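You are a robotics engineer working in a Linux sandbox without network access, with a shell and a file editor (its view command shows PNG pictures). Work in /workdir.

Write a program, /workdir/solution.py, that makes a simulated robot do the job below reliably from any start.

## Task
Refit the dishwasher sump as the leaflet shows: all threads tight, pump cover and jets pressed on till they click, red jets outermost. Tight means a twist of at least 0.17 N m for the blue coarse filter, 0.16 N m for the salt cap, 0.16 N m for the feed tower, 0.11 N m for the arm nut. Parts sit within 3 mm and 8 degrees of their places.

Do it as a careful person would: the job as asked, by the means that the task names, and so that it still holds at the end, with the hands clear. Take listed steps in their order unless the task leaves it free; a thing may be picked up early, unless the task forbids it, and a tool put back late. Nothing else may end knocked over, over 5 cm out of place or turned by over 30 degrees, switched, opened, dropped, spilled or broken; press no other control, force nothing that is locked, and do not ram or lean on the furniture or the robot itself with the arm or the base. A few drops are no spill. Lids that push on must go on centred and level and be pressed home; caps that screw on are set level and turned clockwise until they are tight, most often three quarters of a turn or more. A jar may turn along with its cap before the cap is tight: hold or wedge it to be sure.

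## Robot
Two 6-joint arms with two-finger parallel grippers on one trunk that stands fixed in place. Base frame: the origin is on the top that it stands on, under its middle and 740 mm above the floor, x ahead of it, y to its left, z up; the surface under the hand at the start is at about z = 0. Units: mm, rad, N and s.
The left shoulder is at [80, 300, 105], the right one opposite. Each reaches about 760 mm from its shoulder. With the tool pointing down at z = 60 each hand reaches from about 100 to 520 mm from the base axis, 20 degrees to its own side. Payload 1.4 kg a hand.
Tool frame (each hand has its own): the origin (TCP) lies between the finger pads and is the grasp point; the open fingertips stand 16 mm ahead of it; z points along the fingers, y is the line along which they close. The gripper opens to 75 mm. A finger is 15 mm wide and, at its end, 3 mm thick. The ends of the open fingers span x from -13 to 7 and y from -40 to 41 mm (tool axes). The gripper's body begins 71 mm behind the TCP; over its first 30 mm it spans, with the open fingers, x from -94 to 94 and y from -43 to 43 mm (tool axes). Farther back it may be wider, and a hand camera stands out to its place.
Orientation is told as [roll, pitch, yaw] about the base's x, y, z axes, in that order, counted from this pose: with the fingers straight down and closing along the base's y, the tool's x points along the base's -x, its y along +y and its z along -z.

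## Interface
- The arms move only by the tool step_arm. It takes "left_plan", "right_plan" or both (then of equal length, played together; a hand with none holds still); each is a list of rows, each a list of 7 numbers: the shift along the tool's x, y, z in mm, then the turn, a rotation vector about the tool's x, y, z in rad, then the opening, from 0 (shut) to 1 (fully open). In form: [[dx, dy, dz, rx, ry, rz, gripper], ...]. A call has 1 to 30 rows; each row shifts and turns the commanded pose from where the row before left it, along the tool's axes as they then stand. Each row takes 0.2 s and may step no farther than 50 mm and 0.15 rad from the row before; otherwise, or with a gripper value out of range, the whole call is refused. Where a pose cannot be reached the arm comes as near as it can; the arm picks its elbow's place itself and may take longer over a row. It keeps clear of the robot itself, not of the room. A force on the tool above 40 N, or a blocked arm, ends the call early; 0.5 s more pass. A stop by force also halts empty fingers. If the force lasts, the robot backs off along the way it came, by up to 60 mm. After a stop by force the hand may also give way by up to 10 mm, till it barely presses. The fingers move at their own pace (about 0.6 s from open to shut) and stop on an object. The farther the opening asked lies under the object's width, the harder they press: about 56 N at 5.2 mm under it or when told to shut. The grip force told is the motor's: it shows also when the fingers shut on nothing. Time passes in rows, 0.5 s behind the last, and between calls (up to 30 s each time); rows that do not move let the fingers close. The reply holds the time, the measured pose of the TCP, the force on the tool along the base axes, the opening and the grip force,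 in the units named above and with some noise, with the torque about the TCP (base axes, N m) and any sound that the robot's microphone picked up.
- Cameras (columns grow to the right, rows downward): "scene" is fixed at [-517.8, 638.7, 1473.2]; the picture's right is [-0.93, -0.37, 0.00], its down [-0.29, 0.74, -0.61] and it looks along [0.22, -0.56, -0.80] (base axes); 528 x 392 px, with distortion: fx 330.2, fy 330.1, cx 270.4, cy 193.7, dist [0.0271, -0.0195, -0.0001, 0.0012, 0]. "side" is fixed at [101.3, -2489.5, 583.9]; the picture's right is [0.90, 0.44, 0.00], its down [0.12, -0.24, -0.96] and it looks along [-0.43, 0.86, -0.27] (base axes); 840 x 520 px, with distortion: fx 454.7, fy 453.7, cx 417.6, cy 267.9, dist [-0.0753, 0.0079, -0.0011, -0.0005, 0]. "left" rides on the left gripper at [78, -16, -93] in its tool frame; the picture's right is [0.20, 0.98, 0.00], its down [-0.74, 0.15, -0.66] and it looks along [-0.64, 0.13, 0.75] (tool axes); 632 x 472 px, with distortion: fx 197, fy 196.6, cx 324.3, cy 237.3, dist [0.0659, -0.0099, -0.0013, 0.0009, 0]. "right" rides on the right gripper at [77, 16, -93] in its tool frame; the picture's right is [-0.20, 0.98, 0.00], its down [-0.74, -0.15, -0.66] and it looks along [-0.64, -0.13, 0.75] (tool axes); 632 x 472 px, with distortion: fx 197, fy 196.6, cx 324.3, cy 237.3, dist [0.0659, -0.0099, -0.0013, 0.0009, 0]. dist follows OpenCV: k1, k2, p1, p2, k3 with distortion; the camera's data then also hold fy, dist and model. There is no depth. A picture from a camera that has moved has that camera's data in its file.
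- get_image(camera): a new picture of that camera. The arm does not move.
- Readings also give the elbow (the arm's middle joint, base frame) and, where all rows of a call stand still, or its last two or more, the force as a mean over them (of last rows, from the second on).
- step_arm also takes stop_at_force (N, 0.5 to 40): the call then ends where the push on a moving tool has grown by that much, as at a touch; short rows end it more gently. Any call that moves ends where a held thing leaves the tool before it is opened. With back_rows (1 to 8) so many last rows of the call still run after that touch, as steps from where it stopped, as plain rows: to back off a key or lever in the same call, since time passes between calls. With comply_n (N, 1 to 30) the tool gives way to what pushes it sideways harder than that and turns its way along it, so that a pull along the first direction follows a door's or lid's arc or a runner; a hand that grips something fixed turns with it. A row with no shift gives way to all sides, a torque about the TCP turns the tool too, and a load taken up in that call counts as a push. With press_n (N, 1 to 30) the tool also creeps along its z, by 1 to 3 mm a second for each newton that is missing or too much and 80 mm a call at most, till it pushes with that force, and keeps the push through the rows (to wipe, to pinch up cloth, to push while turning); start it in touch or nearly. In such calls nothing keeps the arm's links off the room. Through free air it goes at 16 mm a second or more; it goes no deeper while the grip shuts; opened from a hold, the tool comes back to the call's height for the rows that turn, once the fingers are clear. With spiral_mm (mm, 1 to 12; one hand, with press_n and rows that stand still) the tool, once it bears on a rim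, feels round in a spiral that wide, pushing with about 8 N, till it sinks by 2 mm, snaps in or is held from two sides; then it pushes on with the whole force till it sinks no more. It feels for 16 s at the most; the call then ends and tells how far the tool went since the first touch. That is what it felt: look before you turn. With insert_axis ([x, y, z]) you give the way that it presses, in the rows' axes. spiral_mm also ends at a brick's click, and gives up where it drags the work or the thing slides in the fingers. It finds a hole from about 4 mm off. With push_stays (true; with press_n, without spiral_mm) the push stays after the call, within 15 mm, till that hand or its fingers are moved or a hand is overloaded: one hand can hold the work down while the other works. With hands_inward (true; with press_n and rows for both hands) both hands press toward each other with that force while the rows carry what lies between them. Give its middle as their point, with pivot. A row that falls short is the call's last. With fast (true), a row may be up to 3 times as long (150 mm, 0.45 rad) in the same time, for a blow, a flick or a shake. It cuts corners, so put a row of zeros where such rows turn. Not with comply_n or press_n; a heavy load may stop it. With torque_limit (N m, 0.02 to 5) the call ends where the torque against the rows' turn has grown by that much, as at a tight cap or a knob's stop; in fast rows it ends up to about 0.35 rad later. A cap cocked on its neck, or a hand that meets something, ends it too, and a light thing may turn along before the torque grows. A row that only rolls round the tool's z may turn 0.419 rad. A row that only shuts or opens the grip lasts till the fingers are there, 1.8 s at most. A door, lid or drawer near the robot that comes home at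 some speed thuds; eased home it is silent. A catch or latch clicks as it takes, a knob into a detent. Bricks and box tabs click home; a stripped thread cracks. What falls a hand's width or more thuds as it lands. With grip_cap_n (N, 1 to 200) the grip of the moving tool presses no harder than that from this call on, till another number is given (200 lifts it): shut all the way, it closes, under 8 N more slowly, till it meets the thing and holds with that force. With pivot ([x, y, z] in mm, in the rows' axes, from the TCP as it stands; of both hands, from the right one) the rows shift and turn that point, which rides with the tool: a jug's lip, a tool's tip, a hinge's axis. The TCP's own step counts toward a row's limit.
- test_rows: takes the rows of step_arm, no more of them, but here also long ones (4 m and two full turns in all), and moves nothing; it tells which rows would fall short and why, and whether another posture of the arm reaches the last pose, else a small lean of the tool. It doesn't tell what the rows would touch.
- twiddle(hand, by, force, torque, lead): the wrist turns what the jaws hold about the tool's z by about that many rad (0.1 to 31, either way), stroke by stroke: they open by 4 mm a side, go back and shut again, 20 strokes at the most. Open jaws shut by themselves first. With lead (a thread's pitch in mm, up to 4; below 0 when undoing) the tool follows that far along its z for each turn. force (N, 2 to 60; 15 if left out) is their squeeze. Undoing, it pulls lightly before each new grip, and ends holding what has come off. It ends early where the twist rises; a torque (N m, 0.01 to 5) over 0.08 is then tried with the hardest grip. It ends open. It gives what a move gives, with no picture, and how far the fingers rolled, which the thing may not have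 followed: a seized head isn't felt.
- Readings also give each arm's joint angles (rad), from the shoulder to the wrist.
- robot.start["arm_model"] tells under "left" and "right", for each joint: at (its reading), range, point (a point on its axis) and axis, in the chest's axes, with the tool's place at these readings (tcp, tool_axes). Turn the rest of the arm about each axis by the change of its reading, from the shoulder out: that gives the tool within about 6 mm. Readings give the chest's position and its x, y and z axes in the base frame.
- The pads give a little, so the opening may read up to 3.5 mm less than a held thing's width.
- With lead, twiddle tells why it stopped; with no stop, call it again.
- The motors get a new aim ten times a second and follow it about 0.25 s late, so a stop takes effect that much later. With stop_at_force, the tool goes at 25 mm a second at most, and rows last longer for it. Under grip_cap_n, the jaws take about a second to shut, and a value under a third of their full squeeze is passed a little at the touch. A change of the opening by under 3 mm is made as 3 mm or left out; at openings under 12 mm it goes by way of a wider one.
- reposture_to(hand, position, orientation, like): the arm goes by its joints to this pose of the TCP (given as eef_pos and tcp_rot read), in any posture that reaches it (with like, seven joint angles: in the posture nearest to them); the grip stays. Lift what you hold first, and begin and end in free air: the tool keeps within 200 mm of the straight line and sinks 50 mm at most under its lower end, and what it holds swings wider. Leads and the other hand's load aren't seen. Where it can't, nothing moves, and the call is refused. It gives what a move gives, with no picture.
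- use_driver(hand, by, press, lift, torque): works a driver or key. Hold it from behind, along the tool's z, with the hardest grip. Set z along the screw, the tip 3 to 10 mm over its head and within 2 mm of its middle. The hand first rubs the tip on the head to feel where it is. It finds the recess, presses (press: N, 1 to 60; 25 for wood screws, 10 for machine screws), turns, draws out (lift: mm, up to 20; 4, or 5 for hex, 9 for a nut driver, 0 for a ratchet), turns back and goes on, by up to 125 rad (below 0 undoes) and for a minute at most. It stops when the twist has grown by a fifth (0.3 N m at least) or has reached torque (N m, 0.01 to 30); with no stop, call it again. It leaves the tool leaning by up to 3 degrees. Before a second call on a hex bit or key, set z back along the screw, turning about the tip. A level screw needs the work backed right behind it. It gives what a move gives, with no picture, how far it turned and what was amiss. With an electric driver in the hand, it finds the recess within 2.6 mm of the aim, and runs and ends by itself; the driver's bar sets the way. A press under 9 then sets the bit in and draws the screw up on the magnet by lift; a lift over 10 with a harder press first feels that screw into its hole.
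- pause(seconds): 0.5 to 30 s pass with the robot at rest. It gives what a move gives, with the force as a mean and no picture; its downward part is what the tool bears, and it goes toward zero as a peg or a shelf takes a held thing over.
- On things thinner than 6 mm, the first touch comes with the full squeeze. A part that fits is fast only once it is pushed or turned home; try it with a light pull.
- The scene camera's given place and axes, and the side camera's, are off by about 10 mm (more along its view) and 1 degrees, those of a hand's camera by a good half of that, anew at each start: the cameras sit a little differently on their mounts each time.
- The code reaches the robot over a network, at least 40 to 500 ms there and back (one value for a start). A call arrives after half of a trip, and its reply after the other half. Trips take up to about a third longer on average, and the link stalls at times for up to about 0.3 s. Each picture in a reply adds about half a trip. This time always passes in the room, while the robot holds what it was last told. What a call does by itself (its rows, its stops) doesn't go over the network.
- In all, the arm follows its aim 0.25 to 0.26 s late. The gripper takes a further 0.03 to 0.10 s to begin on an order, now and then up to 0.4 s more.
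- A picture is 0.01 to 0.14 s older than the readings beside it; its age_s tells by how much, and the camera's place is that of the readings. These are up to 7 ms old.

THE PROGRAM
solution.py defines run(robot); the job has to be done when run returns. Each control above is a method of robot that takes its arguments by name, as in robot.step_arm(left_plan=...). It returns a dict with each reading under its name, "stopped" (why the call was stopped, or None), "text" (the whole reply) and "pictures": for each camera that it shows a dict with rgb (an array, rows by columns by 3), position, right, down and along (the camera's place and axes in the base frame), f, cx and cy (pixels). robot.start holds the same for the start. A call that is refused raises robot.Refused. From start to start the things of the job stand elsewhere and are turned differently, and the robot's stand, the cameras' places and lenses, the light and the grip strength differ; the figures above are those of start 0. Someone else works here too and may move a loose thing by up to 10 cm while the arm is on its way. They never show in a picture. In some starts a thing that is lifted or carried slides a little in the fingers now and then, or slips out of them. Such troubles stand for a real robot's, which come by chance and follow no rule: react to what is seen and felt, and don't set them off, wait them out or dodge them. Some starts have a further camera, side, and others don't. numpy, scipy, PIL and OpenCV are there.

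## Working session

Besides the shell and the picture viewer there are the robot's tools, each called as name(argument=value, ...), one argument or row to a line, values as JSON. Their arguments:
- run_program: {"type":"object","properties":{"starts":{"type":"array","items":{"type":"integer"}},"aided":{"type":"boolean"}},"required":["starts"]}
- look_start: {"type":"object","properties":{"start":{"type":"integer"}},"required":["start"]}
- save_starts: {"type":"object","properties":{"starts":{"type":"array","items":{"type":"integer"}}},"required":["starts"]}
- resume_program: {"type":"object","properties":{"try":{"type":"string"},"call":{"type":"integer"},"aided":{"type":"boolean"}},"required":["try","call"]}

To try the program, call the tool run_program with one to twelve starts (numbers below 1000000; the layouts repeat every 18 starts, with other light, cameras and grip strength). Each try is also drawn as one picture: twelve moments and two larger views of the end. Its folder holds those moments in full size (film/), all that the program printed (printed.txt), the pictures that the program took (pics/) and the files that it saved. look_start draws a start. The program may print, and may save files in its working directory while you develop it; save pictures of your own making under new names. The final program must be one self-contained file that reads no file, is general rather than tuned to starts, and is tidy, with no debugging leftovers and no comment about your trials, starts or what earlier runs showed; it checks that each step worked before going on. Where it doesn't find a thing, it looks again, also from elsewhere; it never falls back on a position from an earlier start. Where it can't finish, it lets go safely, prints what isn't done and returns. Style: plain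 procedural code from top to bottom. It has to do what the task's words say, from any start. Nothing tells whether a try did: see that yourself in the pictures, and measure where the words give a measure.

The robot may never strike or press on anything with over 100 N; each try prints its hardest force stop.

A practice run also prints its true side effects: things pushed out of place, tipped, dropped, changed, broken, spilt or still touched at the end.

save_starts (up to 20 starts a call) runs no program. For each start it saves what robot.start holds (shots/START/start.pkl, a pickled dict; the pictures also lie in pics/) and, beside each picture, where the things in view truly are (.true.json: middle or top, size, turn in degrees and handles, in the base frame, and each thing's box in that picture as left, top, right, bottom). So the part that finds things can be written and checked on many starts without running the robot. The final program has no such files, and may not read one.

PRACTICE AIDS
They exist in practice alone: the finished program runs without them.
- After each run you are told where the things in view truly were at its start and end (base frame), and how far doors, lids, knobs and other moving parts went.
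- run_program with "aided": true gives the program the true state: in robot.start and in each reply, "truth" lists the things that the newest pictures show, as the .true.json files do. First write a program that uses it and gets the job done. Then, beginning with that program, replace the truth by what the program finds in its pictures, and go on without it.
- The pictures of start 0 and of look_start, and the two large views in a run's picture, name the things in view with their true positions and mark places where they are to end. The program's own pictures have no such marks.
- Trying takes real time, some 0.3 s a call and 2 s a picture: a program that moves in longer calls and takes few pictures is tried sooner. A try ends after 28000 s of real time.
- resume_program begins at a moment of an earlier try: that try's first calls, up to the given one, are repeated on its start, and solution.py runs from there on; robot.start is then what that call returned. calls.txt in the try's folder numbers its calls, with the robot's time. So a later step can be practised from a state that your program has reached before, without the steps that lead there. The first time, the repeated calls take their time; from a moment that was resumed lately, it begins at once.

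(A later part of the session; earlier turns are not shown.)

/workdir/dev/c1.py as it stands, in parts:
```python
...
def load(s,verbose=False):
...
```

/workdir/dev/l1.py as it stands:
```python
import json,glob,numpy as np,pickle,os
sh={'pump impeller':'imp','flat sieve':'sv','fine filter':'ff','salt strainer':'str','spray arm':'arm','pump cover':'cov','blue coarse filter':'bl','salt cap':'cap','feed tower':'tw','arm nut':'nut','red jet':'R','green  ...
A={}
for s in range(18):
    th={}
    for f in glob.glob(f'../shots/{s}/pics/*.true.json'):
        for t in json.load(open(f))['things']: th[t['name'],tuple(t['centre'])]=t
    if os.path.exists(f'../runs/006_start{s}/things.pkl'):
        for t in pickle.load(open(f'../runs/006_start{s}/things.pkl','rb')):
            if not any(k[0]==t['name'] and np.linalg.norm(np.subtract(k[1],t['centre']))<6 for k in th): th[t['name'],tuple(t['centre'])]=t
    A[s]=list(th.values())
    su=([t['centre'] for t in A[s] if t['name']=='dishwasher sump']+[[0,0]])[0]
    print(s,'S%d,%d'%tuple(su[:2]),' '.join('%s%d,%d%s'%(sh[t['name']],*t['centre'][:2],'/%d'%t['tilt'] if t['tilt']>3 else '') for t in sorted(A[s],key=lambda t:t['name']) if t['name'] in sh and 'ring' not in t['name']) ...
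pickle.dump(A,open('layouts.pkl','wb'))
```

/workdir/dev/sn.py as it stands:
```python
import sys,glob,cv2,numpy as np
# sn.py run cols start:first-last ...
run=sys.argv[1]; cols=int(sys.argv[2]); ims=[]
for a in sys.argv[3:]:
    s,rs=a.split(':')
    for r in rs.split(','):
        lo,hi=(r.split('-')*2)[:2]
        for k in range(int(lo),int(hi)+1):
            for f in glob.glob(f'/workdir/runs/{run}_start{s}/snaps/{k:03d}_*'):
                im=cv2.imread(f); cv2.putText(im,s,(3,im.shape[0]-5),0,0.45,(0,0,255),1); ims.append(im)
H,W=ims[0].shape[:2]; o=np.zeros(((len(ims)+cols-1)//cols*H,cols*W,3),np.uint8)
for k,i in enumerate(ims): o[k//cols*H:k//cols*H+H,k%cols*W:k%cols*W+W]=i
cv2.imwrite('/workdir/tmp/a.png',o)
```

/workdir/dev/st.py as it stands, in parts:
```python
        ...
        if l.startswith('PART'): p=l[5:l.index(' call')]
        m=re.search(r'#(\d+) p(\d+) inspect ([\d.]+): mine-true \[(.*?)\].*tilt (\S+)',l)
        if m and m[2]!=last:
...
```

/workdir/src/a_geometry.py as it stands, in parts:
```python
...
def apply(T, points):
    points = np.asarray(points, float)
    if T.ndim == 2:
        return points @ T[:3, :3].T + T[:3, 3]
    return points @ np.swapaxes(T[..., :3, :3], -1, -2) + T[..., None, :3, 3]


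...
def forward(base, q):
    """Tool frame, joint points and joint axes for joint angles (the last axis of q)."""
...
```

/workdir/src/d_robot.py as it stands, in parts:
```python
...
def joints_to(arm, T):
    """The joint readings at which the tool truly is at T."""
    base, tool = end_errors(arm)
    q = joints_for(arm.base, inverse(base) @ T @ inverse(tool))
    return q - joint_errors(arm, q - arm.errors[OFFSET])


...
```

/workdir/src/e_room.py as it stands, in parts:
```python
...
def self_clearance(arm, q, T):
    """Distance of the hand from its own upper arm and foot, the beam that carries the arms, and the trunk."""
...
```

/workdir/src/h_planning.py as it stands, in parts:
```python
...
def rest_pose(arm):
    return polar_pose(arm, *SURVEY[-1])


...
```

View /workdir/tmp/a.png

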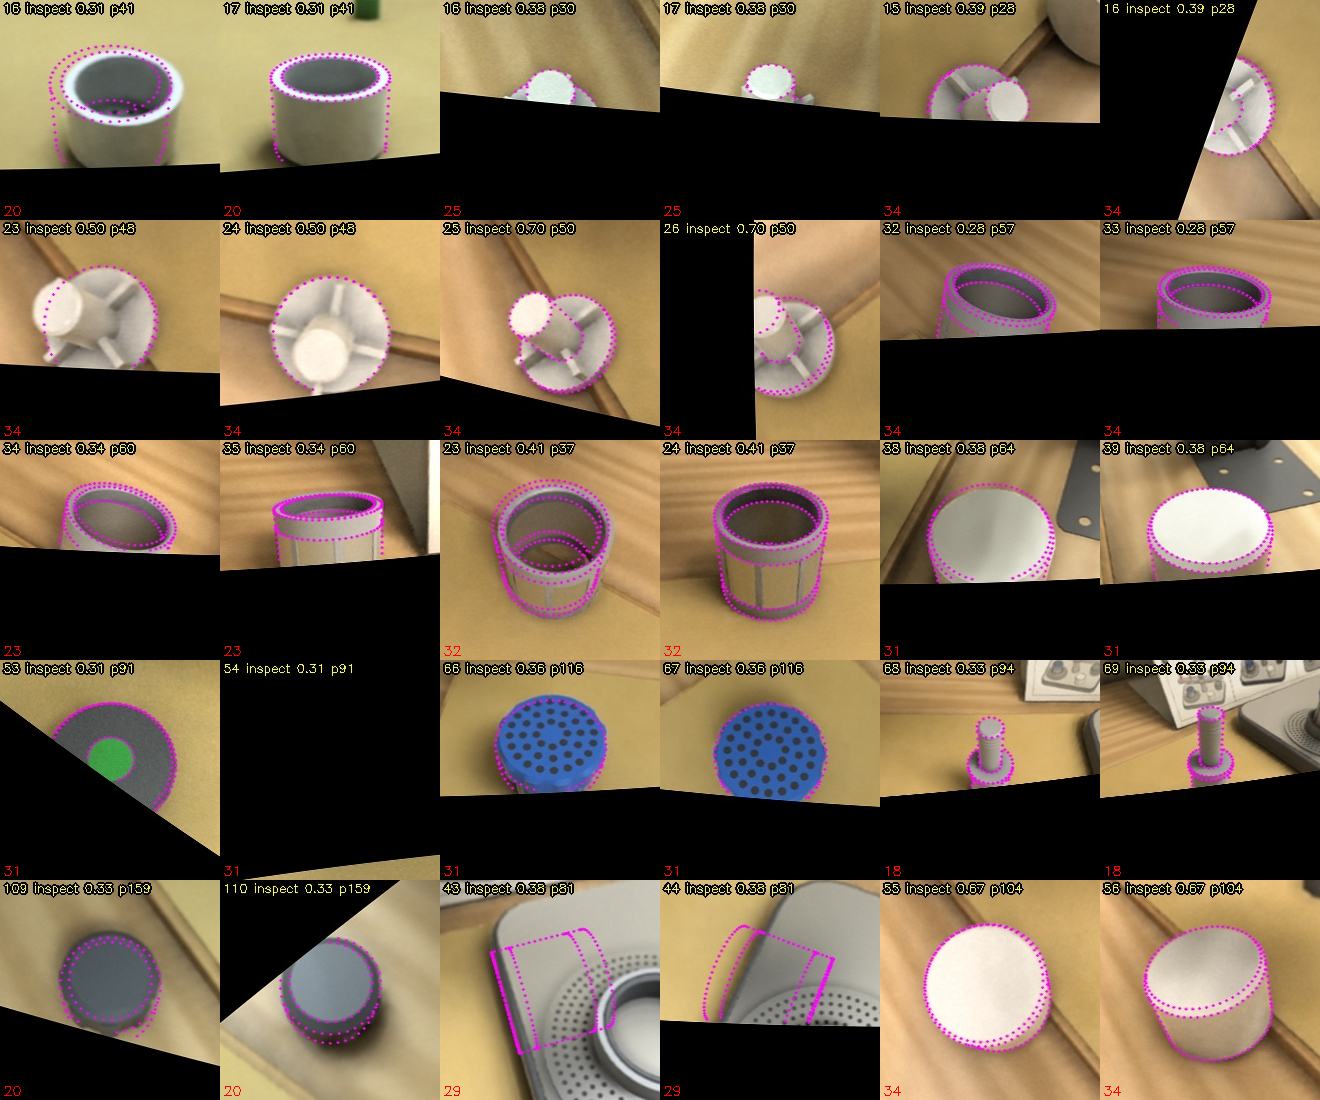

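```bash
cd /workdir; awk '/PART fine/,0' runs/015_start29/log.txt | grep -v "    sump" | awk '!/#/ || (NR%3==0)' | cut -c1-150 | sed 's/  */ /g; s/mine-true/m-t/' | head -24; python dev/sn.py 015 6 29:24-41; cd dev; python l1.py | cut -c1-400 | head -40
```

```text
PART fine filter call 100 t 154.00 wall 595.40 cpu 74.30 MB 268
 inspect [441.2 355.5 30.9] left ((0.14 [444.9 388.0 30.6] 89.99) (0.12 [441.7 387.3 33.3] 90.17) (0.11 [439.4 384.9 34.7] 90.55) (0.11 [441.3 378.0 
 #23 p37 inspect 0.14: m-t [2.2 36.6 -1.4] true [438.0, 355.0, 32.0] tilt 0 yaw -90.0 [11.0, 53.0]
 inspect [555.6 207.9 22.8] left ()
 #25 p39 inspect 0.00: m-t [113.5 -143.1 11.7] true [438.0, 355.0, 32.0] tilt 0 yaw -90.0 [11.0, 53.0]
 inspect [427.3 -117.4 61.3] left ()
 #27 p41 inspect 0.00: m-t [-13.8 -468.8 50.2] true [438.0, 355.0, 32.0] tilt 0 yaw -90.0 [11.0, 53.0]
 inspect [73.9 364.4 25.2] left ((0.18 [69.5 374.2 20.5] 90.24) (0.17 [72.2 374.2 24.7] 90.25) (0.17 [74.5 372.0 29.6] 88.72) (0.16 [70.4 374.2 16.4]
 #29 p43 inspect 0.18: m-t [-373.1 21.7 -11.5] true [438.0, 355.0, 32.0] tilt 0 yaw -90.0 [11.0, 53.0]
 inspect [440.9 352.7 31.3] left ((0.15 [449.3 390.4 25.9] 90.20) (0.15 [449.4 388.0 28.6] 89.98) (0.14 [446.7 386.2 31.7] 90.37) (0.14 [448.6 387.4 
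 #31 p57 inspect 0.15: m-t [7.7 38.4 -6.1] true [438.0, 355.0, 32.0] tilt 0 yaw -90.0 [11.0, 53.0]
 inspect [443.4 -127.7 47.7] right ((0.18 [447.2 -124.0 59.0] 85.00) (0.18 [447.1 -124.1 59.2] 85.02) (0.18 [436.8 -127.0 60.9] 89.80) (0.18 [446.3 -
 #33 p59 inspect 0.18: m-t [6.5 -475.9 27.0] true [438.0, 355.0, 32.0] tilt 0 yaw -90.0 [11.0, 53.0]
 inspect [417.0 -118.1 59.6] right ((0.27 [435.6 -115.6 57.6] 92.02) (0.25 [426.5 -111.2 66.2] 90.47) (0.24 [426.5 -111.2 66.2] 90.47) (0.24 [416.2 -
 #35 p61 inspect 0.27: m-t [-5.1 -467.7 25.6] true [438.0, 355.0, 32.0] tilt 0 yaw -90.0 [11.0, 53.0]
 inspect [74.6 368.8 24.0] left ((0.22 [68.8 375.1 22.9] 89.22) (0.22 [68.3 375.1 25.4] 89.26) (0.18 [72.1 375.1 23.6] 89.23) (0.10 [65.9 377.9 26.2]
 #37 p63 inspect 0.22: m-t [-372.2 22.7 -9.1] true [438.0, 355.0, 32.0] tilt 0 yaw -90.0 [11.0, 53.0]
 inspect [439.7 353.2 31.1] left ((0.15 [444.2 375.7 34.2] 89.49) (0.15 [445.2 377.3 36.2] 89.98) (0.13 [440.1 387.2 32.6] 90.02) (0.13 [443.7 387.6 
 #39 p77 inspect 0.15: m-t [3.2 23.6 2.2] true [438.0, 355.0, 32.0] tilt 0 yaw -90.0 [11.0, 53.0]
 inspect [427.5 -117.2 56.2] left ((0.12 [464.8 -86.8 60.9] 81.01) (0.12 [461.6 -86.0 58.7] 90.29) (0.11 [464.8 -84.6 58.3] 90.06) (0.11 [457.2 -87.3
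 #41 p79 inspect 0.12: m-t [24.1 -439.0 28.9] true [438.0, 355.0, 32.0] tilt 0 yaw -90.0 [11.0, 53.0]
 inspect [414.4 137.5 53.8] left ((0.38 [416.4 130.8 48.7] 92.18) (0.35 [406.7 134.7 51.9] 90.59) (0.35 [407.7 134.7 54.9] 90.38) (0.35 [389.4 134.9 
 #43 p81 inspect 0.38: m-t [-24.4 -221.5 16.7] true [438.0, 355.0, 32.0] tilt 0 yaw -90.0 [11.0, 53.0]
 plan left 3.25 lean 40.00 46.20 joints (0.04 0.51 1.89 0.77 0.93 -1.53) False
0 S400,10 nut179,157 bl325,415 tw318,303/91 ff470,400 sv433,245 G449,-273 G324,-235 cov283,-309 imp161,-72 R482,-201 R529,-340/180 cap392,-378 str317,-173 arm246,10
1 S400,-40 nut195,244 bl322,345 tw335,194/91 ff475,325 sv433,195 G491,-470 G434,-440 cov222,-213 imp201,-411/27 R386,-218 R382,-426 cap455,-359 str343,-255 arm148,-7
2 S400,160 nut181,375 bl323,541 tw356,422/91 ff409,556 sv457,384 G461,-196 G306,-180 cov194,-142/15 imp172,42 R497,-106 R389,-16 cap442,-273/16 str301,-32 arm246,160
3 S400,60 nut280,345 bl488,473 tw347,349/91 ff355,427 sv457,352 G419,-218 G306,-320 cov188,-228/13 imp242,-329 R415,-136 R412,-368 cap479,-262 str362,-157 arm186,78
4 S400,60 nut152,355 bl292,372 tw464,452/87 ff354,471 sv433,295 G432,-329 G495,-369/90 cov227,-273 imp238,-107 R530,-158/134 R482,-253 cap322,-280 str375,-127 arm245,97
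5 S400,160 nut162,392 bl377,517 tw532,716/91 ff515,441/24 sv341,406 G523,-206/134 G298,-76 cov272,-220 imp172,-58 R458,-14 R392,-139 cap426,-273/16 str343,-55 arm219,177
6 S400,60 nut223,247 bl420,446 tw327,281/91 ff330,525/90 sv433,295 G409,-182 G388,-411/90 cov273,-188 imp156,-79 R493,-130 R441,-342 cap296,-312 str343,-155 arm246,60
7 S400,60 nut148,312 bl294,459 tw502,470/80 ff403,390 sv433,295 G401,-170 G298,-175 cov172,-84 imp162,85 R456,-105 R410,-378/134 cap479,-350 str399,-123 arm246,60
8 S400,-40 nut194,211 bl343,351 tw333,215 ff473,318 sv433,195 G485,-388 cov248,-25 imp154,20 R428,-210 R483,-324 cap326,-355 str373,-219 arm166,-316
9 S400,60 bl326,473 tw333,315 ff436,492/21 sv432,308 G348,-209 G411,-251 cov251,-193 imp171,58 R492,-158 R404,-298 cap507,-357/15 str348,-116 arm246,60
10 S0,0 nut182,459 bl462,396 tw343,475/91 ff327,572 sv445,534 G477,-269 G353,-252 cov279,-157 imp150,-11 R514,-42 R377,-209 cap437,-201 str313,-36 arm230,127
11 S400,10 nut251,356 bl332,401 tw418,417/91 ff438,355 sv433,245 G501,-372 G355,-245 cov229,-345 imp249,-175 R392,-170 R297,-272 cap360,-336 str343,-205 arm203,67/17
12 S400,160 nut170,335 bl301,487 tw333,415 ff358,622/90 sv433,395 G343,-143 G413,-86 cov218,-155 imp177,23 R451,-48 R313,-218 cap509,-234/24 str343,-55 arm246,160
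13 S350,-40 nut125,241 bl356,295 tw265,385/80 ff417,393/20 sv383,195 G349,-261 G443,-287 cov117,-167 imp150,-410/26 R398,-230 R425,-443 cap295,-331 str286,-232 arm196,-40
14 S400,110 nut198,356/23 bl393,569/82 tw295,435/91 ff494,446 sv433,345 G396,-297 G532,-308/134 cov162,-203 imp177,9 R412,-86 R515,-233/90 cap424,-206 str479,-79 arm246,110
15 S0,0 nut194,382 bl345,581/82 tw320,457/91 ff440,488 sv433,345 G400,-254 cov168,-132 R404,-102 R515,-117/90 cap409,-175 str350,-93 arm246,110
16 S400,260 nut176,508 bl403,705/82 tw331,593/91 ff521,641/18 sv433,495 G482,2 G407,-168 cov194,-74/16 imp203,-3/32 R521,49/90 R416,-101 cap344,-11 str450,64 arm217,317
17 S400,260 nut171,590 bl437,704/82 tw364,678/80 ff337,604 sv433,495 G404,-52 G515,-74 cov188,-79/13 imp252,22 R471,71 R427,-155 cap290,-105 str356,43 arm204,225/23
```

View /workdir/tmp/a.png

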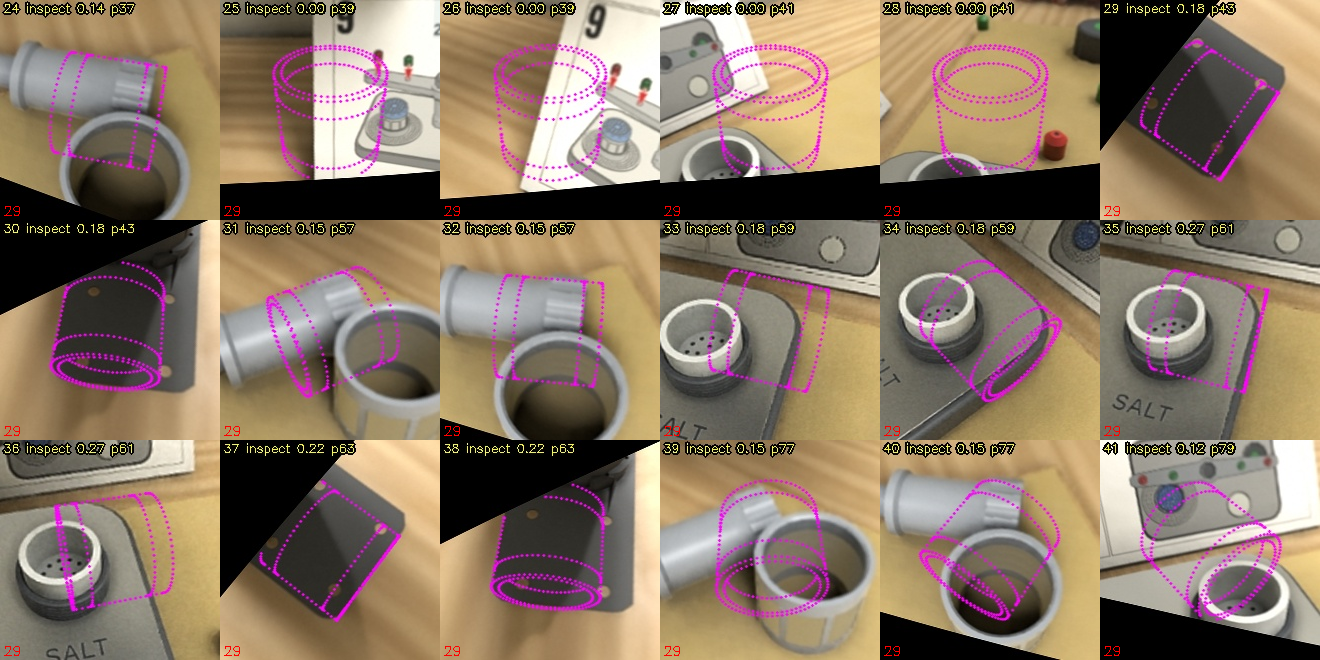

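```bash
cd /workdir; for s in 18 19 20 22 23 25 26 29 31 32 34 35; do echo "== $s: $(grep SETBACK runs/015_start$s/log.txt | sed 's/SETBACK //' | uniq -c | sed 's/  */ /g' | tr '\n' ';')"; awk '/^PART/{p=$2" "$3} /^  load/{split($0,a,/[][]/); n=split(a[2],v," "); if (v[1]^2+v[2]^2+v[3]^2>9 || v[5]^2>25) {l=$0; getline m; print "   ",p,l,"|",m}}' runs/015_start$s/log.txt | sed 's/  */ /g; s/mine-true/m-t/; s/yaw.*//' ; done
```

```text
== 18:  1 flat sieve it does not sit on its seat; 1 coarse filter it slipped out of the fingers; 4 coarse filter it is no longer where it was; 3 arm nut it does not go onto its seat;
 fine filter load [0.9 -0.1 4.9 0.1 -0.1 -0.0] 0.55 234 y -0.40 | #28 p41 load 0.55: m-t [0.3 0.5 -0.8] true [383.0, 91.0, 78.0] tilt 0 
 coarse filter load [3.9 1.6 -1.4 -1.4 11.2 0.6] 0.56 121 y 1.58 | #52 p77 load 0.56: m-t [3.3 4.1 -1.8] true [316.0, 410.0, 76.0] tilt 1 
== 19:  1 flat sieve it slipped out of the fingers; 1 arm nut the hand did not get down to it; 2 arm nut it does not go onto its seat;
 coarse filter load [2.9 1.4 -3.0 -0.7 11.7 0.3] 0.61 126 y 1.35 | #72 p120 load 0.61: m-t [3.7 3.4 0.5] true [311.0, 343.0, 75.0] tilt 0 
== 20:  1 bearing ring it does not sit on its seat; 4 arm nut the thread does not come up tight;
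 salt strainer load [-2.7 1.1 3.1 -0.8 -1.4 0.3] 0.54 114 y 1.06 | #28 p64 load 0.54: m-t [-1.8 -3.4 -2.2] true [303.0, -29.0, 62.0] tilt 0 
== 22:  1 flat sieve it does not sit on its seat; 3 arm nut it does not go onto its seat;
 salt strainer load [-2.6 0.0 1.5 -0.4 -1.4 0.1] 0.59 121 y 0.00 | #13 p26 load 0.59: m-t [2.6 0.5 -0.9] true [368.0, -129.0, 63.0] tilt 1 
 spray arm load [-2.7 -0.0 2.8 0.4 -0.3 0.0] 0.58 351 y -0.04 | #100 p149 load 0.58: m-t [-0.8 -0.8 -1.5] true [242.0, 106.0, 61.0] tilt 0 
== 23:  1 flat sieve it does not sit on its seat; 1 salt strainer it is no longer where it was;
 salt strainer load [-2.3 -0.2 3.0 -0.0 -0.9 0.0] 0.56 109 y -0.22 | #24 p49 load 0.56: m-t [-1.1 -2.8 1.6] true [279.0, -13.0, 64.0] tilt 0 
== 25:  1 flat sieve it does not sit on its seat; 1 bearing ring it does not sit on its seat; 1 arm nut it does not sit on its seat; 10 arm nut the thread does not come up tight; 1 note(job, "SETBACK", part.name, setback);
== 26:  1 bearing ring it does not sit on its seat; 5 arm nut it does not go onto its seat; 1 arm nut it does not sit on its seat;
== 29:  1 flat sieve it does not sit on its seat; 4 fine filter it is no longer where it was; 1 fine filter the fingers did not close on it as they should; 1 fine filter it is no longer where it was; 2 fine filter the fingers did not close on it as they should;
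== 31:  1 impeller it does not sit on its seat; 1 coarse filter it slipped out of the fingers; 11 coarse filter it is no longer where it was; 1 note(job, "SETBACK", part.name, setback);
== 32:  1 flat sieve it does not sit on its seat; 1 arm nut the hand did not get through; 2 arm nut the hand did not get down to it; 2 arm nut it does not go onto its seat;
 pump cover load [-2.4 0.2 -3.5 0.1 -0.3 -0.0] 0.64 150 y 0.15 | #42 p67 load 0.64: m-t [0.1 -1.9 1.3] true [161.0, -196.0, 47.0] tilt 1 
== 34:  1 impeller no hand can take it where it lies; 1 coarse filter it slipped out of the fingers; 2 spray arm it does not sit on its seat; 1 arm nut it does not sit on its seat; 1 arm nut it does not go onto its seat;
 coarse filter load [-30.5 -1.2 10.5 0.1 -40.9 0.2] 0.28 92 y -1.21 | #89 p149 load 0.28: m-t [-28.2 0.3 13.5] true [186.0, 691.0, 23.0] tilt 82 
 arm nut load [-1.2 -0.1 0.2 -0.5 -6.9 0.1] 0.65 95 y -0.07 | #142 p205 load 0.65: m-t [-3.2 0.8 2.5] true [412.0, 261.0, 154.0] tilt 4 
== 35:  1 flat sieve it does not sit on its seat; 1 bearing ring it does not sit on its seat;
 coarse filter load [-7.1 2.2 6.9 -1.7 -6.7 1.9] 0.48 153 y 2.21 | #78 p139 load 0.48: m-t [0.4 -0.7 -1.3] true [254.0, 635.0, 69.0] tilt 82 
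 bearing ring load [-0.9 -0.3 2.6 0.3 9.1 -0.2] 0.67 101 y -0.34 | #102 p164 load 0.67: m-t [0.5 1.1 0.6] true [412.0, 261.0, 176.0] tilt 0 
```

```bash
cd /workdir; for s in 19 32; do echo "== $s"; awk '/PART arm nut/,/hover/' runs/015_start$s/log.txt | grep -v "    sump" | awk '!(/#/&&/inspect/) || (NR%2==0)' | cut -c1-160 | sed 's/  */ /g; s/mine-true/m-t/; s/) (0.*//' | head -48; done
```

```text
== 19
PART arm nut call 619 t 1177.20 wall 2693.32 cpu 155.25 MB 271
 inspect [187.5 253.1 10.4] right ((0.30 [189.3 251.0 11.6] 0.13
 #109 p157 inspect 0.30: m-t [3.6 -0.2 1.6] true [195.0, 244.0, 10.0] tilt 0 yaw -82.0 [0.0, 20.0]
 inspect [490.8 349.1 29.7] left ()
 #110 p159 inspect 0.00: m-t [306.0 95.3 29.7] true [195.0, 244.0, 10.0] tilt 0 yaw -82.0 [0.0, 20.0]
 inspect [410.0 176.8 27.6] left ()
 #113 p161 inspect 0.00: m-t [223.6 -76.3 27.6] true [195.0, 244.0, 10.0] tilt 0 yaw -82.0 [0.0, 20.0]
 inspect [309.0 107.6 52.5] left ((0.10 [334.4 100.5 51.1] 75.05
 #114 p163 inspect 0.10: m-t [145.7 -152.3 41.1] true [195.0, 244.0, 10.0] tilt 0 yaw -82.0 [0.0, 20.0]
 inspect [189.3 252.8 10.7] left ((0.44 [189.4 252.8 11.9] 0.64
 #117 p177 inspect 0.44: m-t [1.0 0.5 1.9] true [195.0, 244.0, 10.0] tilt 0 yaw -82.0 [0.0, 20.0]
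 plan right 3.61 lean 35.00 30.60 joints (1.41 0.90 0.94 0.80 0.40 0.75) False
 ! 666 t 1278.5 right hand out of reach, approached as far as the arm can: row 25 (row 25: the arm would meet the other arm; short by 4.0 mm and 0.0 rad)
 again [-1.9 0.8 -0.5] 0.56 99 0.91
 #118 p178 again 0.56: m-t [-0.8 1.3 1.3] true [195.0, 244.0, 10.0] tilt 0 yaw -82.0 [0.0, 20.0]
 ! 668 t 1280.9 right hand out of reach, approached as far as the arm can: row 4 (row 4: the arm would meet the robot's body; short by 11.0 mm and 0.0 rad)
 again [1.2 -0.8 -0.5] 0.58 113 0.87
 #119 p179 again 0.58: m-t [0.3 0.5 0.8] true [195.0, 244.0, 10.0] tilt 0 yaw -82.0 [0.0, 20.0]
 ! 670 t 1282.7 right hand out of reach, approached as far as the arm can: row 1 (row 1: the arm would meet the robot's body; short by 16.0 mm and 0.017 rad)
 ! 671 t 1283.8 right hand out of reach, approached as far as the arm can: row 1 (row 1: the arm would meet the robot's body; short by 17.0 mm and 0.017 rad)
 ! 672 t 1284.9 right hand out of reach, approached as far as the arm can: row 1 (row 1: the arm would meet the robot's body; short by 16.0 mm and 0.017 rad)
SETBACK arm nut the hand did not get down to it
 inspect [188.7 252.8 10.8] right ((0.40 [188.8 253.6 9.2] 0.23
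 #121 p181 inspect 0.40: m-t [0.4 1.3 -0.8] true [195.0, 244.0, 10.0] tilt 0 yaw -82.0 [0.0, 20.0]
 inspect [421.1 -175.4 49.4] right ((0.34 [433.2 -164.0 48.5] 91.16
 #122 p183 inspect 0.34: m-t [243.3 -417.1 38.5] true [195.0, 244.0, 10.0] tilt 0 yaw -82.0 [0.0, 20.0]
 inspect [305.9 103.5 51.0] right ((0.12 [317.4 94.3 45.8] 99.87
 #125 p185 inspect 0.12: m-t [128.5 -158.3 35.8] true [195.0, 244.0, 10.0] tilt 0 yaw -82.0 [0.0, 20.0]
 inspect [541.7 -233.1 15.3] right ()
 #126 p187 inspect 0.00: m-t [351.8 -486.4 15.4] true [195.0, 244.0, 10.0] tilt 0 yaw -82.0 [0.0, 20.0]
 inspect [188.7 253.0 9.4] left ((0.46 [188.9 253.1 12.3] 0.78
 #129 p201 inspect 0.46: m-t [0.5 1.0 2.3] true [195.0, 244.0, 10.0] tilt 0 yaw -82.0 [0.0, 20.0]
 plan right 4.92 lean 30.00 30.60 joints (1.38 0.95 0.83 0.88 0.27 0.62) False
 again [0.2 0.1 -1.4] 0.60 96 0.91
 #130 p202 again 0.60: m-t [0.8 1.1 0.7] true [195.0, 244.0, 10.0] tilt 0 yaw -82.0 [0.0, 20.0]
 again [-0.5 -0.1 -0.3] 0.59 116 0.90
 #131 p203 again 0.59: m-t [0.3 0.9 0.3] true [195.0, 244.0, 10.0] tilt 0 yaw -82.0 [0.0, 20.0]
 grip right miss [2.3 -0.2 2.9] width 28.60 30.60 F [0.4 2.6 3.1]
 load [0.5 0.3 -0.7 -0.4 1.0 0.2] 0.61 94 y 0.25
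 #132 p204 load 0.61: m-t [-0.5 1.1 1.6] true [190.0, 233.0, 33.0] tilt 2 yaw -82.0 [22.0, 43.0]
 load [-0.1 -0.1 0.1 0.3 -0.1 -0.2] 0.62 92 y 0.12
 #133 p205 load 0.62: m-t [-0.1 0.6 -0.8] true [422.0, -38.0, 156.0] tilt 2 yaw -42.0 [145.0, 166.0]
 support [-1.1 0.5 -0.0 0.1 -0.1 -0.0] 0.53 48
 hover [-0.2 0.1 17.0] 0.19 rim 14.40 bearing 8.60
== 32
PART arm nut call 522 t 891.90 wall 2344.93 cpu 139.22 MB 279
 inspect [198.6 349.8 15.5] left ((0.38 [196.6 349.1 19.9] 22.32
 #97 p134 inspect 0.38: m-t [-2.3 1.0 4.9] true [196.0, 356.0, 15.0] tilt 20 yaw -89.0 [0.0, 29.0]
 inspect [529.9 466.2 18.2] left ()
 #98 p136 inspect 0.00
 inspect [174.6 8.3 15.0] left ((0.01 [169.2 -1.3 15.4] 89.99
 #101 p138 inspect 0.01
 inspect [312.0 -35.3 47.6] left ((0.14 [323.0 -16.3 46.0] 18.48
 #102 p140 inspect 0.14
 inspect [197.8 349.9 15.6] left ((0.41 [196.5 349.3 18.3] 22.19
 #105 p154 inspect 0.41: m-t [-1.7 1.0 3.3] true [196.0, 356.0, 15.0] tilt 20 yaw -89.0 [0.0, 29.0]
 plan left 5.81 lean -25.00 30.60 joints (1.13 -0.06 2.49 0.99 0.51 -0.38) True
 again [-0.2 0.2 -0.8] 0.62 78 0.91
 #106 p155 again 0.62: m-t [-1.8 1.2 2.3] true [196.0, 356.0, 15.0] tilt 20 yaw -89.0 [0.0, 29.0]
 again [-0.1 -0.4 -0.9] 0.62 98 0.87
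 #107 p156 again 0.62: m-t [-1.8 0.9 1.5] true [196.0, 356.0, 15.0] tilt 20 yaw -89.0 [0.0, 29.0]
 grip left miss [-0.4 0.3 -0.2] width 28.90 30.60 F [-0.7 0.3 0.7]
 load [-1.1 0.1 0.7 0.3 -0.1 0.1] 0.58 81 y 0.05
 #108 p157 load 0.58: m-t [-2.1 1.6 -0.3] true [193.0, 366.0, 55.0] tilt 23 yaw -89.0 [40.0, 70.0]
 put down [291.9 292.8 11.0] 0.00 0.12
 ! 575 t 981.2 left hand out of reach, approached as far as the arm can: row 10 (row 10: the arm would meet the robot's body; short by 1.0 mm and 0.07 rad)
 ! 576 t 982.4 left hand out of reach, approached as far as the arm can: row 1 (row 1: the arm would meet the robot's body; short by 7.0 mm and 0.122 rad)
SETBACK arm nut the hand did not get through
 load [0.0 -0.0 0.3 0.1 0.6 0.1] 0.68 81 y 0.01
 #109 p158 load 0.68: m-t [-0.8 1.6 0.3] true [152.0, 324.0, 95.0] tilt 21 yaw -140.0 [78.0, 111.0]
 put down [171.9 312.8 0.0] 0.00 0.28
 load [0.4 -0.1 -0.4 0.1 0.4 0.1] 0.62 81 y -0.08
 #110 p159 load 0.62: m-t [-0.7 2.2 1.6] true [172.0, 323.0, 32.0] tilt 1 yaw -137.0 [22.0, 42.0]
 lower -3.95 [-4.2 -1.4 0.6] F [-0.7 0.9 4.4]
 inspect [167.7 311.8 10.3] left ((0.36 [167.8 311.6 12.5] 0.82
 #111 p161 inspect 0.36: m-t [-1.3 1.7 2.5] true [167.0, 318.0, 10.0] tilt 0 yaw -137.0 [0.0, 20.0]
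 inspect [168.0 310.9 9.7] left ((0.37 [167.5 311.2 12.4] 0.19
 #114 p175 inspect 0.37: m-t [-1.6 1.3 2.4] true [167.0, 318.0, 10.0] tilt 0 yaw -137.0 [0.0, 20.0]
 plan right 4.32 lean 45.00 30.60 joints (1.34 0.97 0.91 0.48 -0.27 -0.35) False
 ! 620 t 1057.0 right hand out of reach, approached as far as the arm can: row 28 (row 28: the arm would meet the other arm; short by 13.0 mm and 0.017 rad)
 again [0.8 -0.5 -1.3] 0.70 87 0.91
 #115 p176 again 0.70: m-t [-0.8 0.8 1.0] true [167.0, 318.0, 10.0] tilt 0 yaw -137.0 [0.0, 20.0]
 ! 622 t 1058.7 right hand out of reach, approached as far as the arm can: row 3 (row 3: the arm would meet the other arm; short by 8.0 mm and 0.0 rad)
 again [-1.0 0.0 0.2] 0.73 97 0.88
 #116 p177 again 0.73: m-t [-1.7 0.9 1.3] true [167.0, 318.0, 10.0] tilt 0 yaw -137.0 [0.0, 20.0]
 ! 624 t 1059.8 right hand out of reach, approached as far as the arm can: row 1 (row 1: the arm would meet the other arm; short by 17.0 mm and 0.0 rad)
 ! 625 t 1060.7 right hand out of reach, approached as far as the arm can: row 1 (row 1: the arm would meet the other arm; short by 17.0 mm and 0.0 rad)
 ! 626 t 1061.6 right hand out of reach, approached as far as the arm can: row 1 (row 1: the arm would meet the other arm; short by 17.0 mm and 0.0 rad)
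SETBACK arm nut the hand did not get down to it
 inspect [167.4 310.8 11.3] left ((0.36 [167.9 311.4 12.4] 1.09
 #118 p179 inspect 0.36: m-t [-1.3 1.5 2.4] true [167.0, 318.0, 10.0] tilt 0 yaw -137.0 [0.0, 20.0]
 inspect [311.9 -34.0 47.8] left ((0.16 [321.1 -13.4 50.0] 21.57
 #119 p181 inspect 0.16: m-t [150.7 -323.9 40.0] true [167.0, 318.0, 10.0] tilt 0 yaw -137.0 [0.0, 20.0]
```

```bash
cd /workdir; ls runs/015_start25/film; python - <<'E'
import cv2,glob,numpy as np
ims=[]
for s in (25,20):
    fs=sorted(glob.glob(f'runs/015_start{s}/pics/*left.png'))
    for f in (fs[-1],): ims.append(cv2.imread(f))
cv2.imwrite('tmp/a.png',np.hstack(ims))
E
awk '/PART spray/,/PART arm nut/' runs/015_start25/log.txt | grep -E "#|sump" | tail -4 | cut -c1-150;  awk '/PART arm nut/,0' runs/015_start25/log.txt | grep -E "sump|#" | cut -c1-60 | tail -22 | tr '\n' ';'; sed -n 705,722p runs/015_start25/calls.txt | tr '\n' ';'
```

```text
00_0s.png
01_63s.png
02_107s.png
03_164s.png
04_235s.png
05_327s.png
06_411s.png
07_565s.png
08_782s.png
09_967s.png
10_1135s.png
11_1276s.png
    sump 0 28 0.82 [1.1 -0.5 -0.7]
      #95 p133 load 0.54: mine-true [-0.6 0.6 -0.5] true [424.0, 62.0, 161.0] tilt 1 yaw -91.0 [148.0, 174.0]
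    sump 0 58 0.79 [1.1 -0.5 -0.7]
      #96 p134 seat 0.60: mine-true [-2.0 0.1 -0.6] true [423.0, 60.0, 119.0] tilt 0 yaw -91.0 [106.0, 131.0]
      #110 p149 seat 0.44: mine-true [0.3 -0.4 -2.3] true [4;    sump 0 43 0.53 [1.5 -0.3 -0.6];      #111 p150 again 0.59: mine-true [0.1 -0.4 -2.2] true [;    sump 0 48 0.53 [1.5 -0.3 -0.6];      #112 p151 again 0.55: mine-true [0.2 1.0 -1.2] true [4;    sump 0 46 0.51 [1.5 -0.3 -0.6];      #113 p152 again 0.56: mine-true [0.5 0.9 -1.4] true [4;    sump 0 48 0.50 [1.5 -0.3 -0.6];      #114 p153 again 0.56: mine-true [0.6 1.1 -1.4] true [4;    sump 0 47 0.49 [1.5 -0.3 -0.6];      #115 p154 again 0.56: mine-true [0.7 0.8 -1.3] true [4;    sump 0 44 0.49 [1.5 -0.3 -0.6];      #116 p155 again 0.60: mine-true [0.6 1.4 -1.4] true [4;    sump 0 47 0.49 [1.5 -0.3 -0.6];      #117 p156 again 0.54: mine-true [0.8 1.0 -0.9] true [4;    sump 0 45 0.49 [1.5 -0.3 -0.6];      #118 p157 again 0.53: mine-true [0.4 1.3 -1.4] true [4;    sump 0 47 0.50 [1.5 -0.3 -0.6];      #119 p158 again 0.59: mine-true [0.8 0.9 -1.3] true [4;    sump 0 45 0.52 [1.5 -0.3 -0.6];      #120 p159 again 0.59: mine-true [0.5 1.2 -1.6] true [4;    if hasattr(job.robot, "note"): job.robot.note(*a)  # DEV;705 1189.1 s step_arm;706 1190.3 s step_arm;707 1194.1 s step_arm;708 1195.3 s step_arm;709 1201.2 s step_arm;710 1202.0 s step_arm;711 1202.9 s step_arm;712 1203.7 s step_arm;713 1204.7 s step_arm;714 1208.8 s step_arm;715 1210.0 s step_arm;716 1211.1 s step_arm;717 1212.3 s step_arm;718 1213.8 s step_arm;719 1213.9 s get_image;720 1215.4 s step_arm;721 1216.2 s step_arm;722 1217.4 s step_arm;
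```

View /workdir/tmp/a.png

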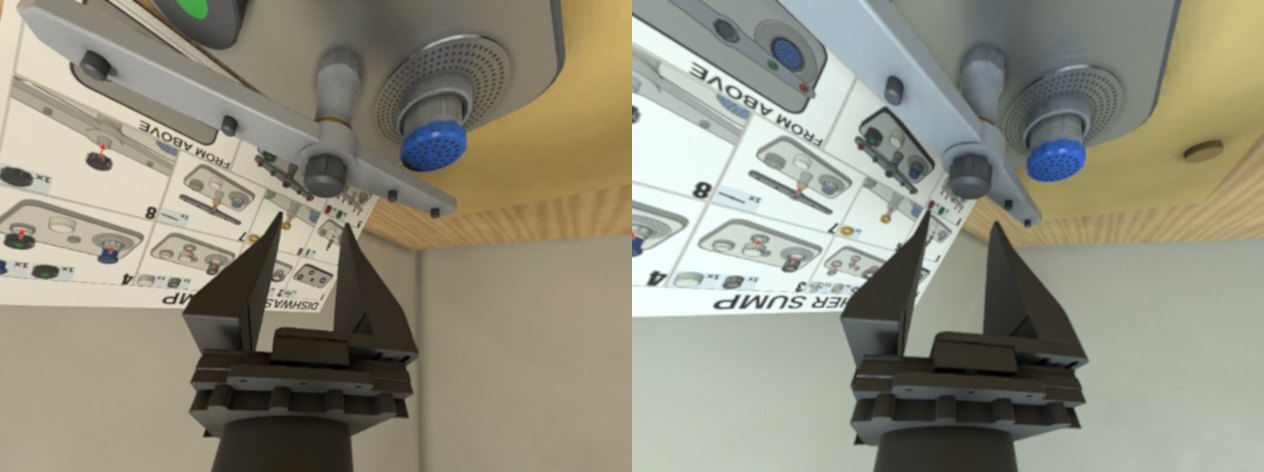

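```bash
cd /workdir/dev; grep -h "out of reach" ../runs/015_start*/log.txt | sed 's/.*(row [0-9]*: //; s/; short.*//' | sort | uniq -c; cat > q1.py <<'E'
from harness import *
job=pickle.load(open('../runs/015_start19/job619.pkl','rb'))
R,L=job.arms['right'],job.arms['left']
qL=joints_to(L,rest_pose(L)); print(qL.round(2).tolist(), forward(L.base,qL)[1])
balls = np.array([(10, 25, 3, 13), (10, -25, 3, 13), (82, 16, -130, 18), (-44, 0, -130, 40), (-44, 0, -215, 40)]+ [(x, y, -64, 17) for x in (-85, -2) for y in (-53, 53)])
for q in ([1.41,0.90,0.94,0.80,0.40,0.75],[1.38,0.95,0.83,0.88,0.27,0.62],[1.34,0.97,0.91,0.48,-0.27,-0.35]):
    q=np.array(q); T,pts,_=forward(R.base,q); P=apply(T,balls[:,:3])
    print(T[:3,3],self_clearance(R,q,T), 'vert', (np.hypot(*(P-L.base)[:,:2].T)-balls[:,3]), 'z',P[:,2]); print('  arm pts',pts[2:5].tolist())
E
python q1.py
```

```text
     11 the arm would meet the other arm
      6 the arm would meet the robot's body
[0.72, -0.03, 1.38, 1.45, -0.06, -0.0] [[ 60.  300.    0. ]
 [ 75.  313.2 104.9]
 [ 68.2 307.2 368.7]
 [237.9 456.3 481. ]
 [256.5 472.7 411.2]
 [256.5 472.7 411.2]]
[187.2 252.3  36.8] 25.435215585716534 vert [ 98.9 139.9  98.5  86.3  85.7 186.6 111.9 155.4  58.3] z [ 30.5  26.6  95.1 167.5 236.2 134.1 142.3  85.5  93.8]
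  arm pts [[96.311386346403, -76.12737107200175, 269.0050316234554], [136.67911301032615, 172.75404055701347, 261.69017075427416], [142.37961335671739, 207.8996553946576, 196.76180597057765]]
[186.8 252.8  36.1] 41.88064189256741 vert [ 96.7 141.4 112.2  93.9  94.9 190.5 110.9 162.1  60.8] z [ 30.3  26.4 106.2 169.7 242.3 130.4 138.5  87.7  95.8]
  arm pts [[104.51660985092107, -69.51803974276854, 258.46433561846527], [152.3286357047878, 178.02573053920472, 266.28159718085607], [158.83318596692956, 211.7026322626431, 200.65416681673815]]
[174.6 318.1  38.5] 70.88830337823704 vert [ 79.1 128.8 166.6  88.9 128.2 145.2  39.6 156.5  61.7] z [ 27.6  30.8  66.9 159.4 217.6 147.4 140.7  87.1  80.4]
  arm pts [[114.39051584064434, -68.53474764761503, 254.13907622633357], [171.95380765872204, 176.4326269208165, 236.74739913306234], [183.88592405426024, 227.21115493998667, 184.18726033444733]]
```

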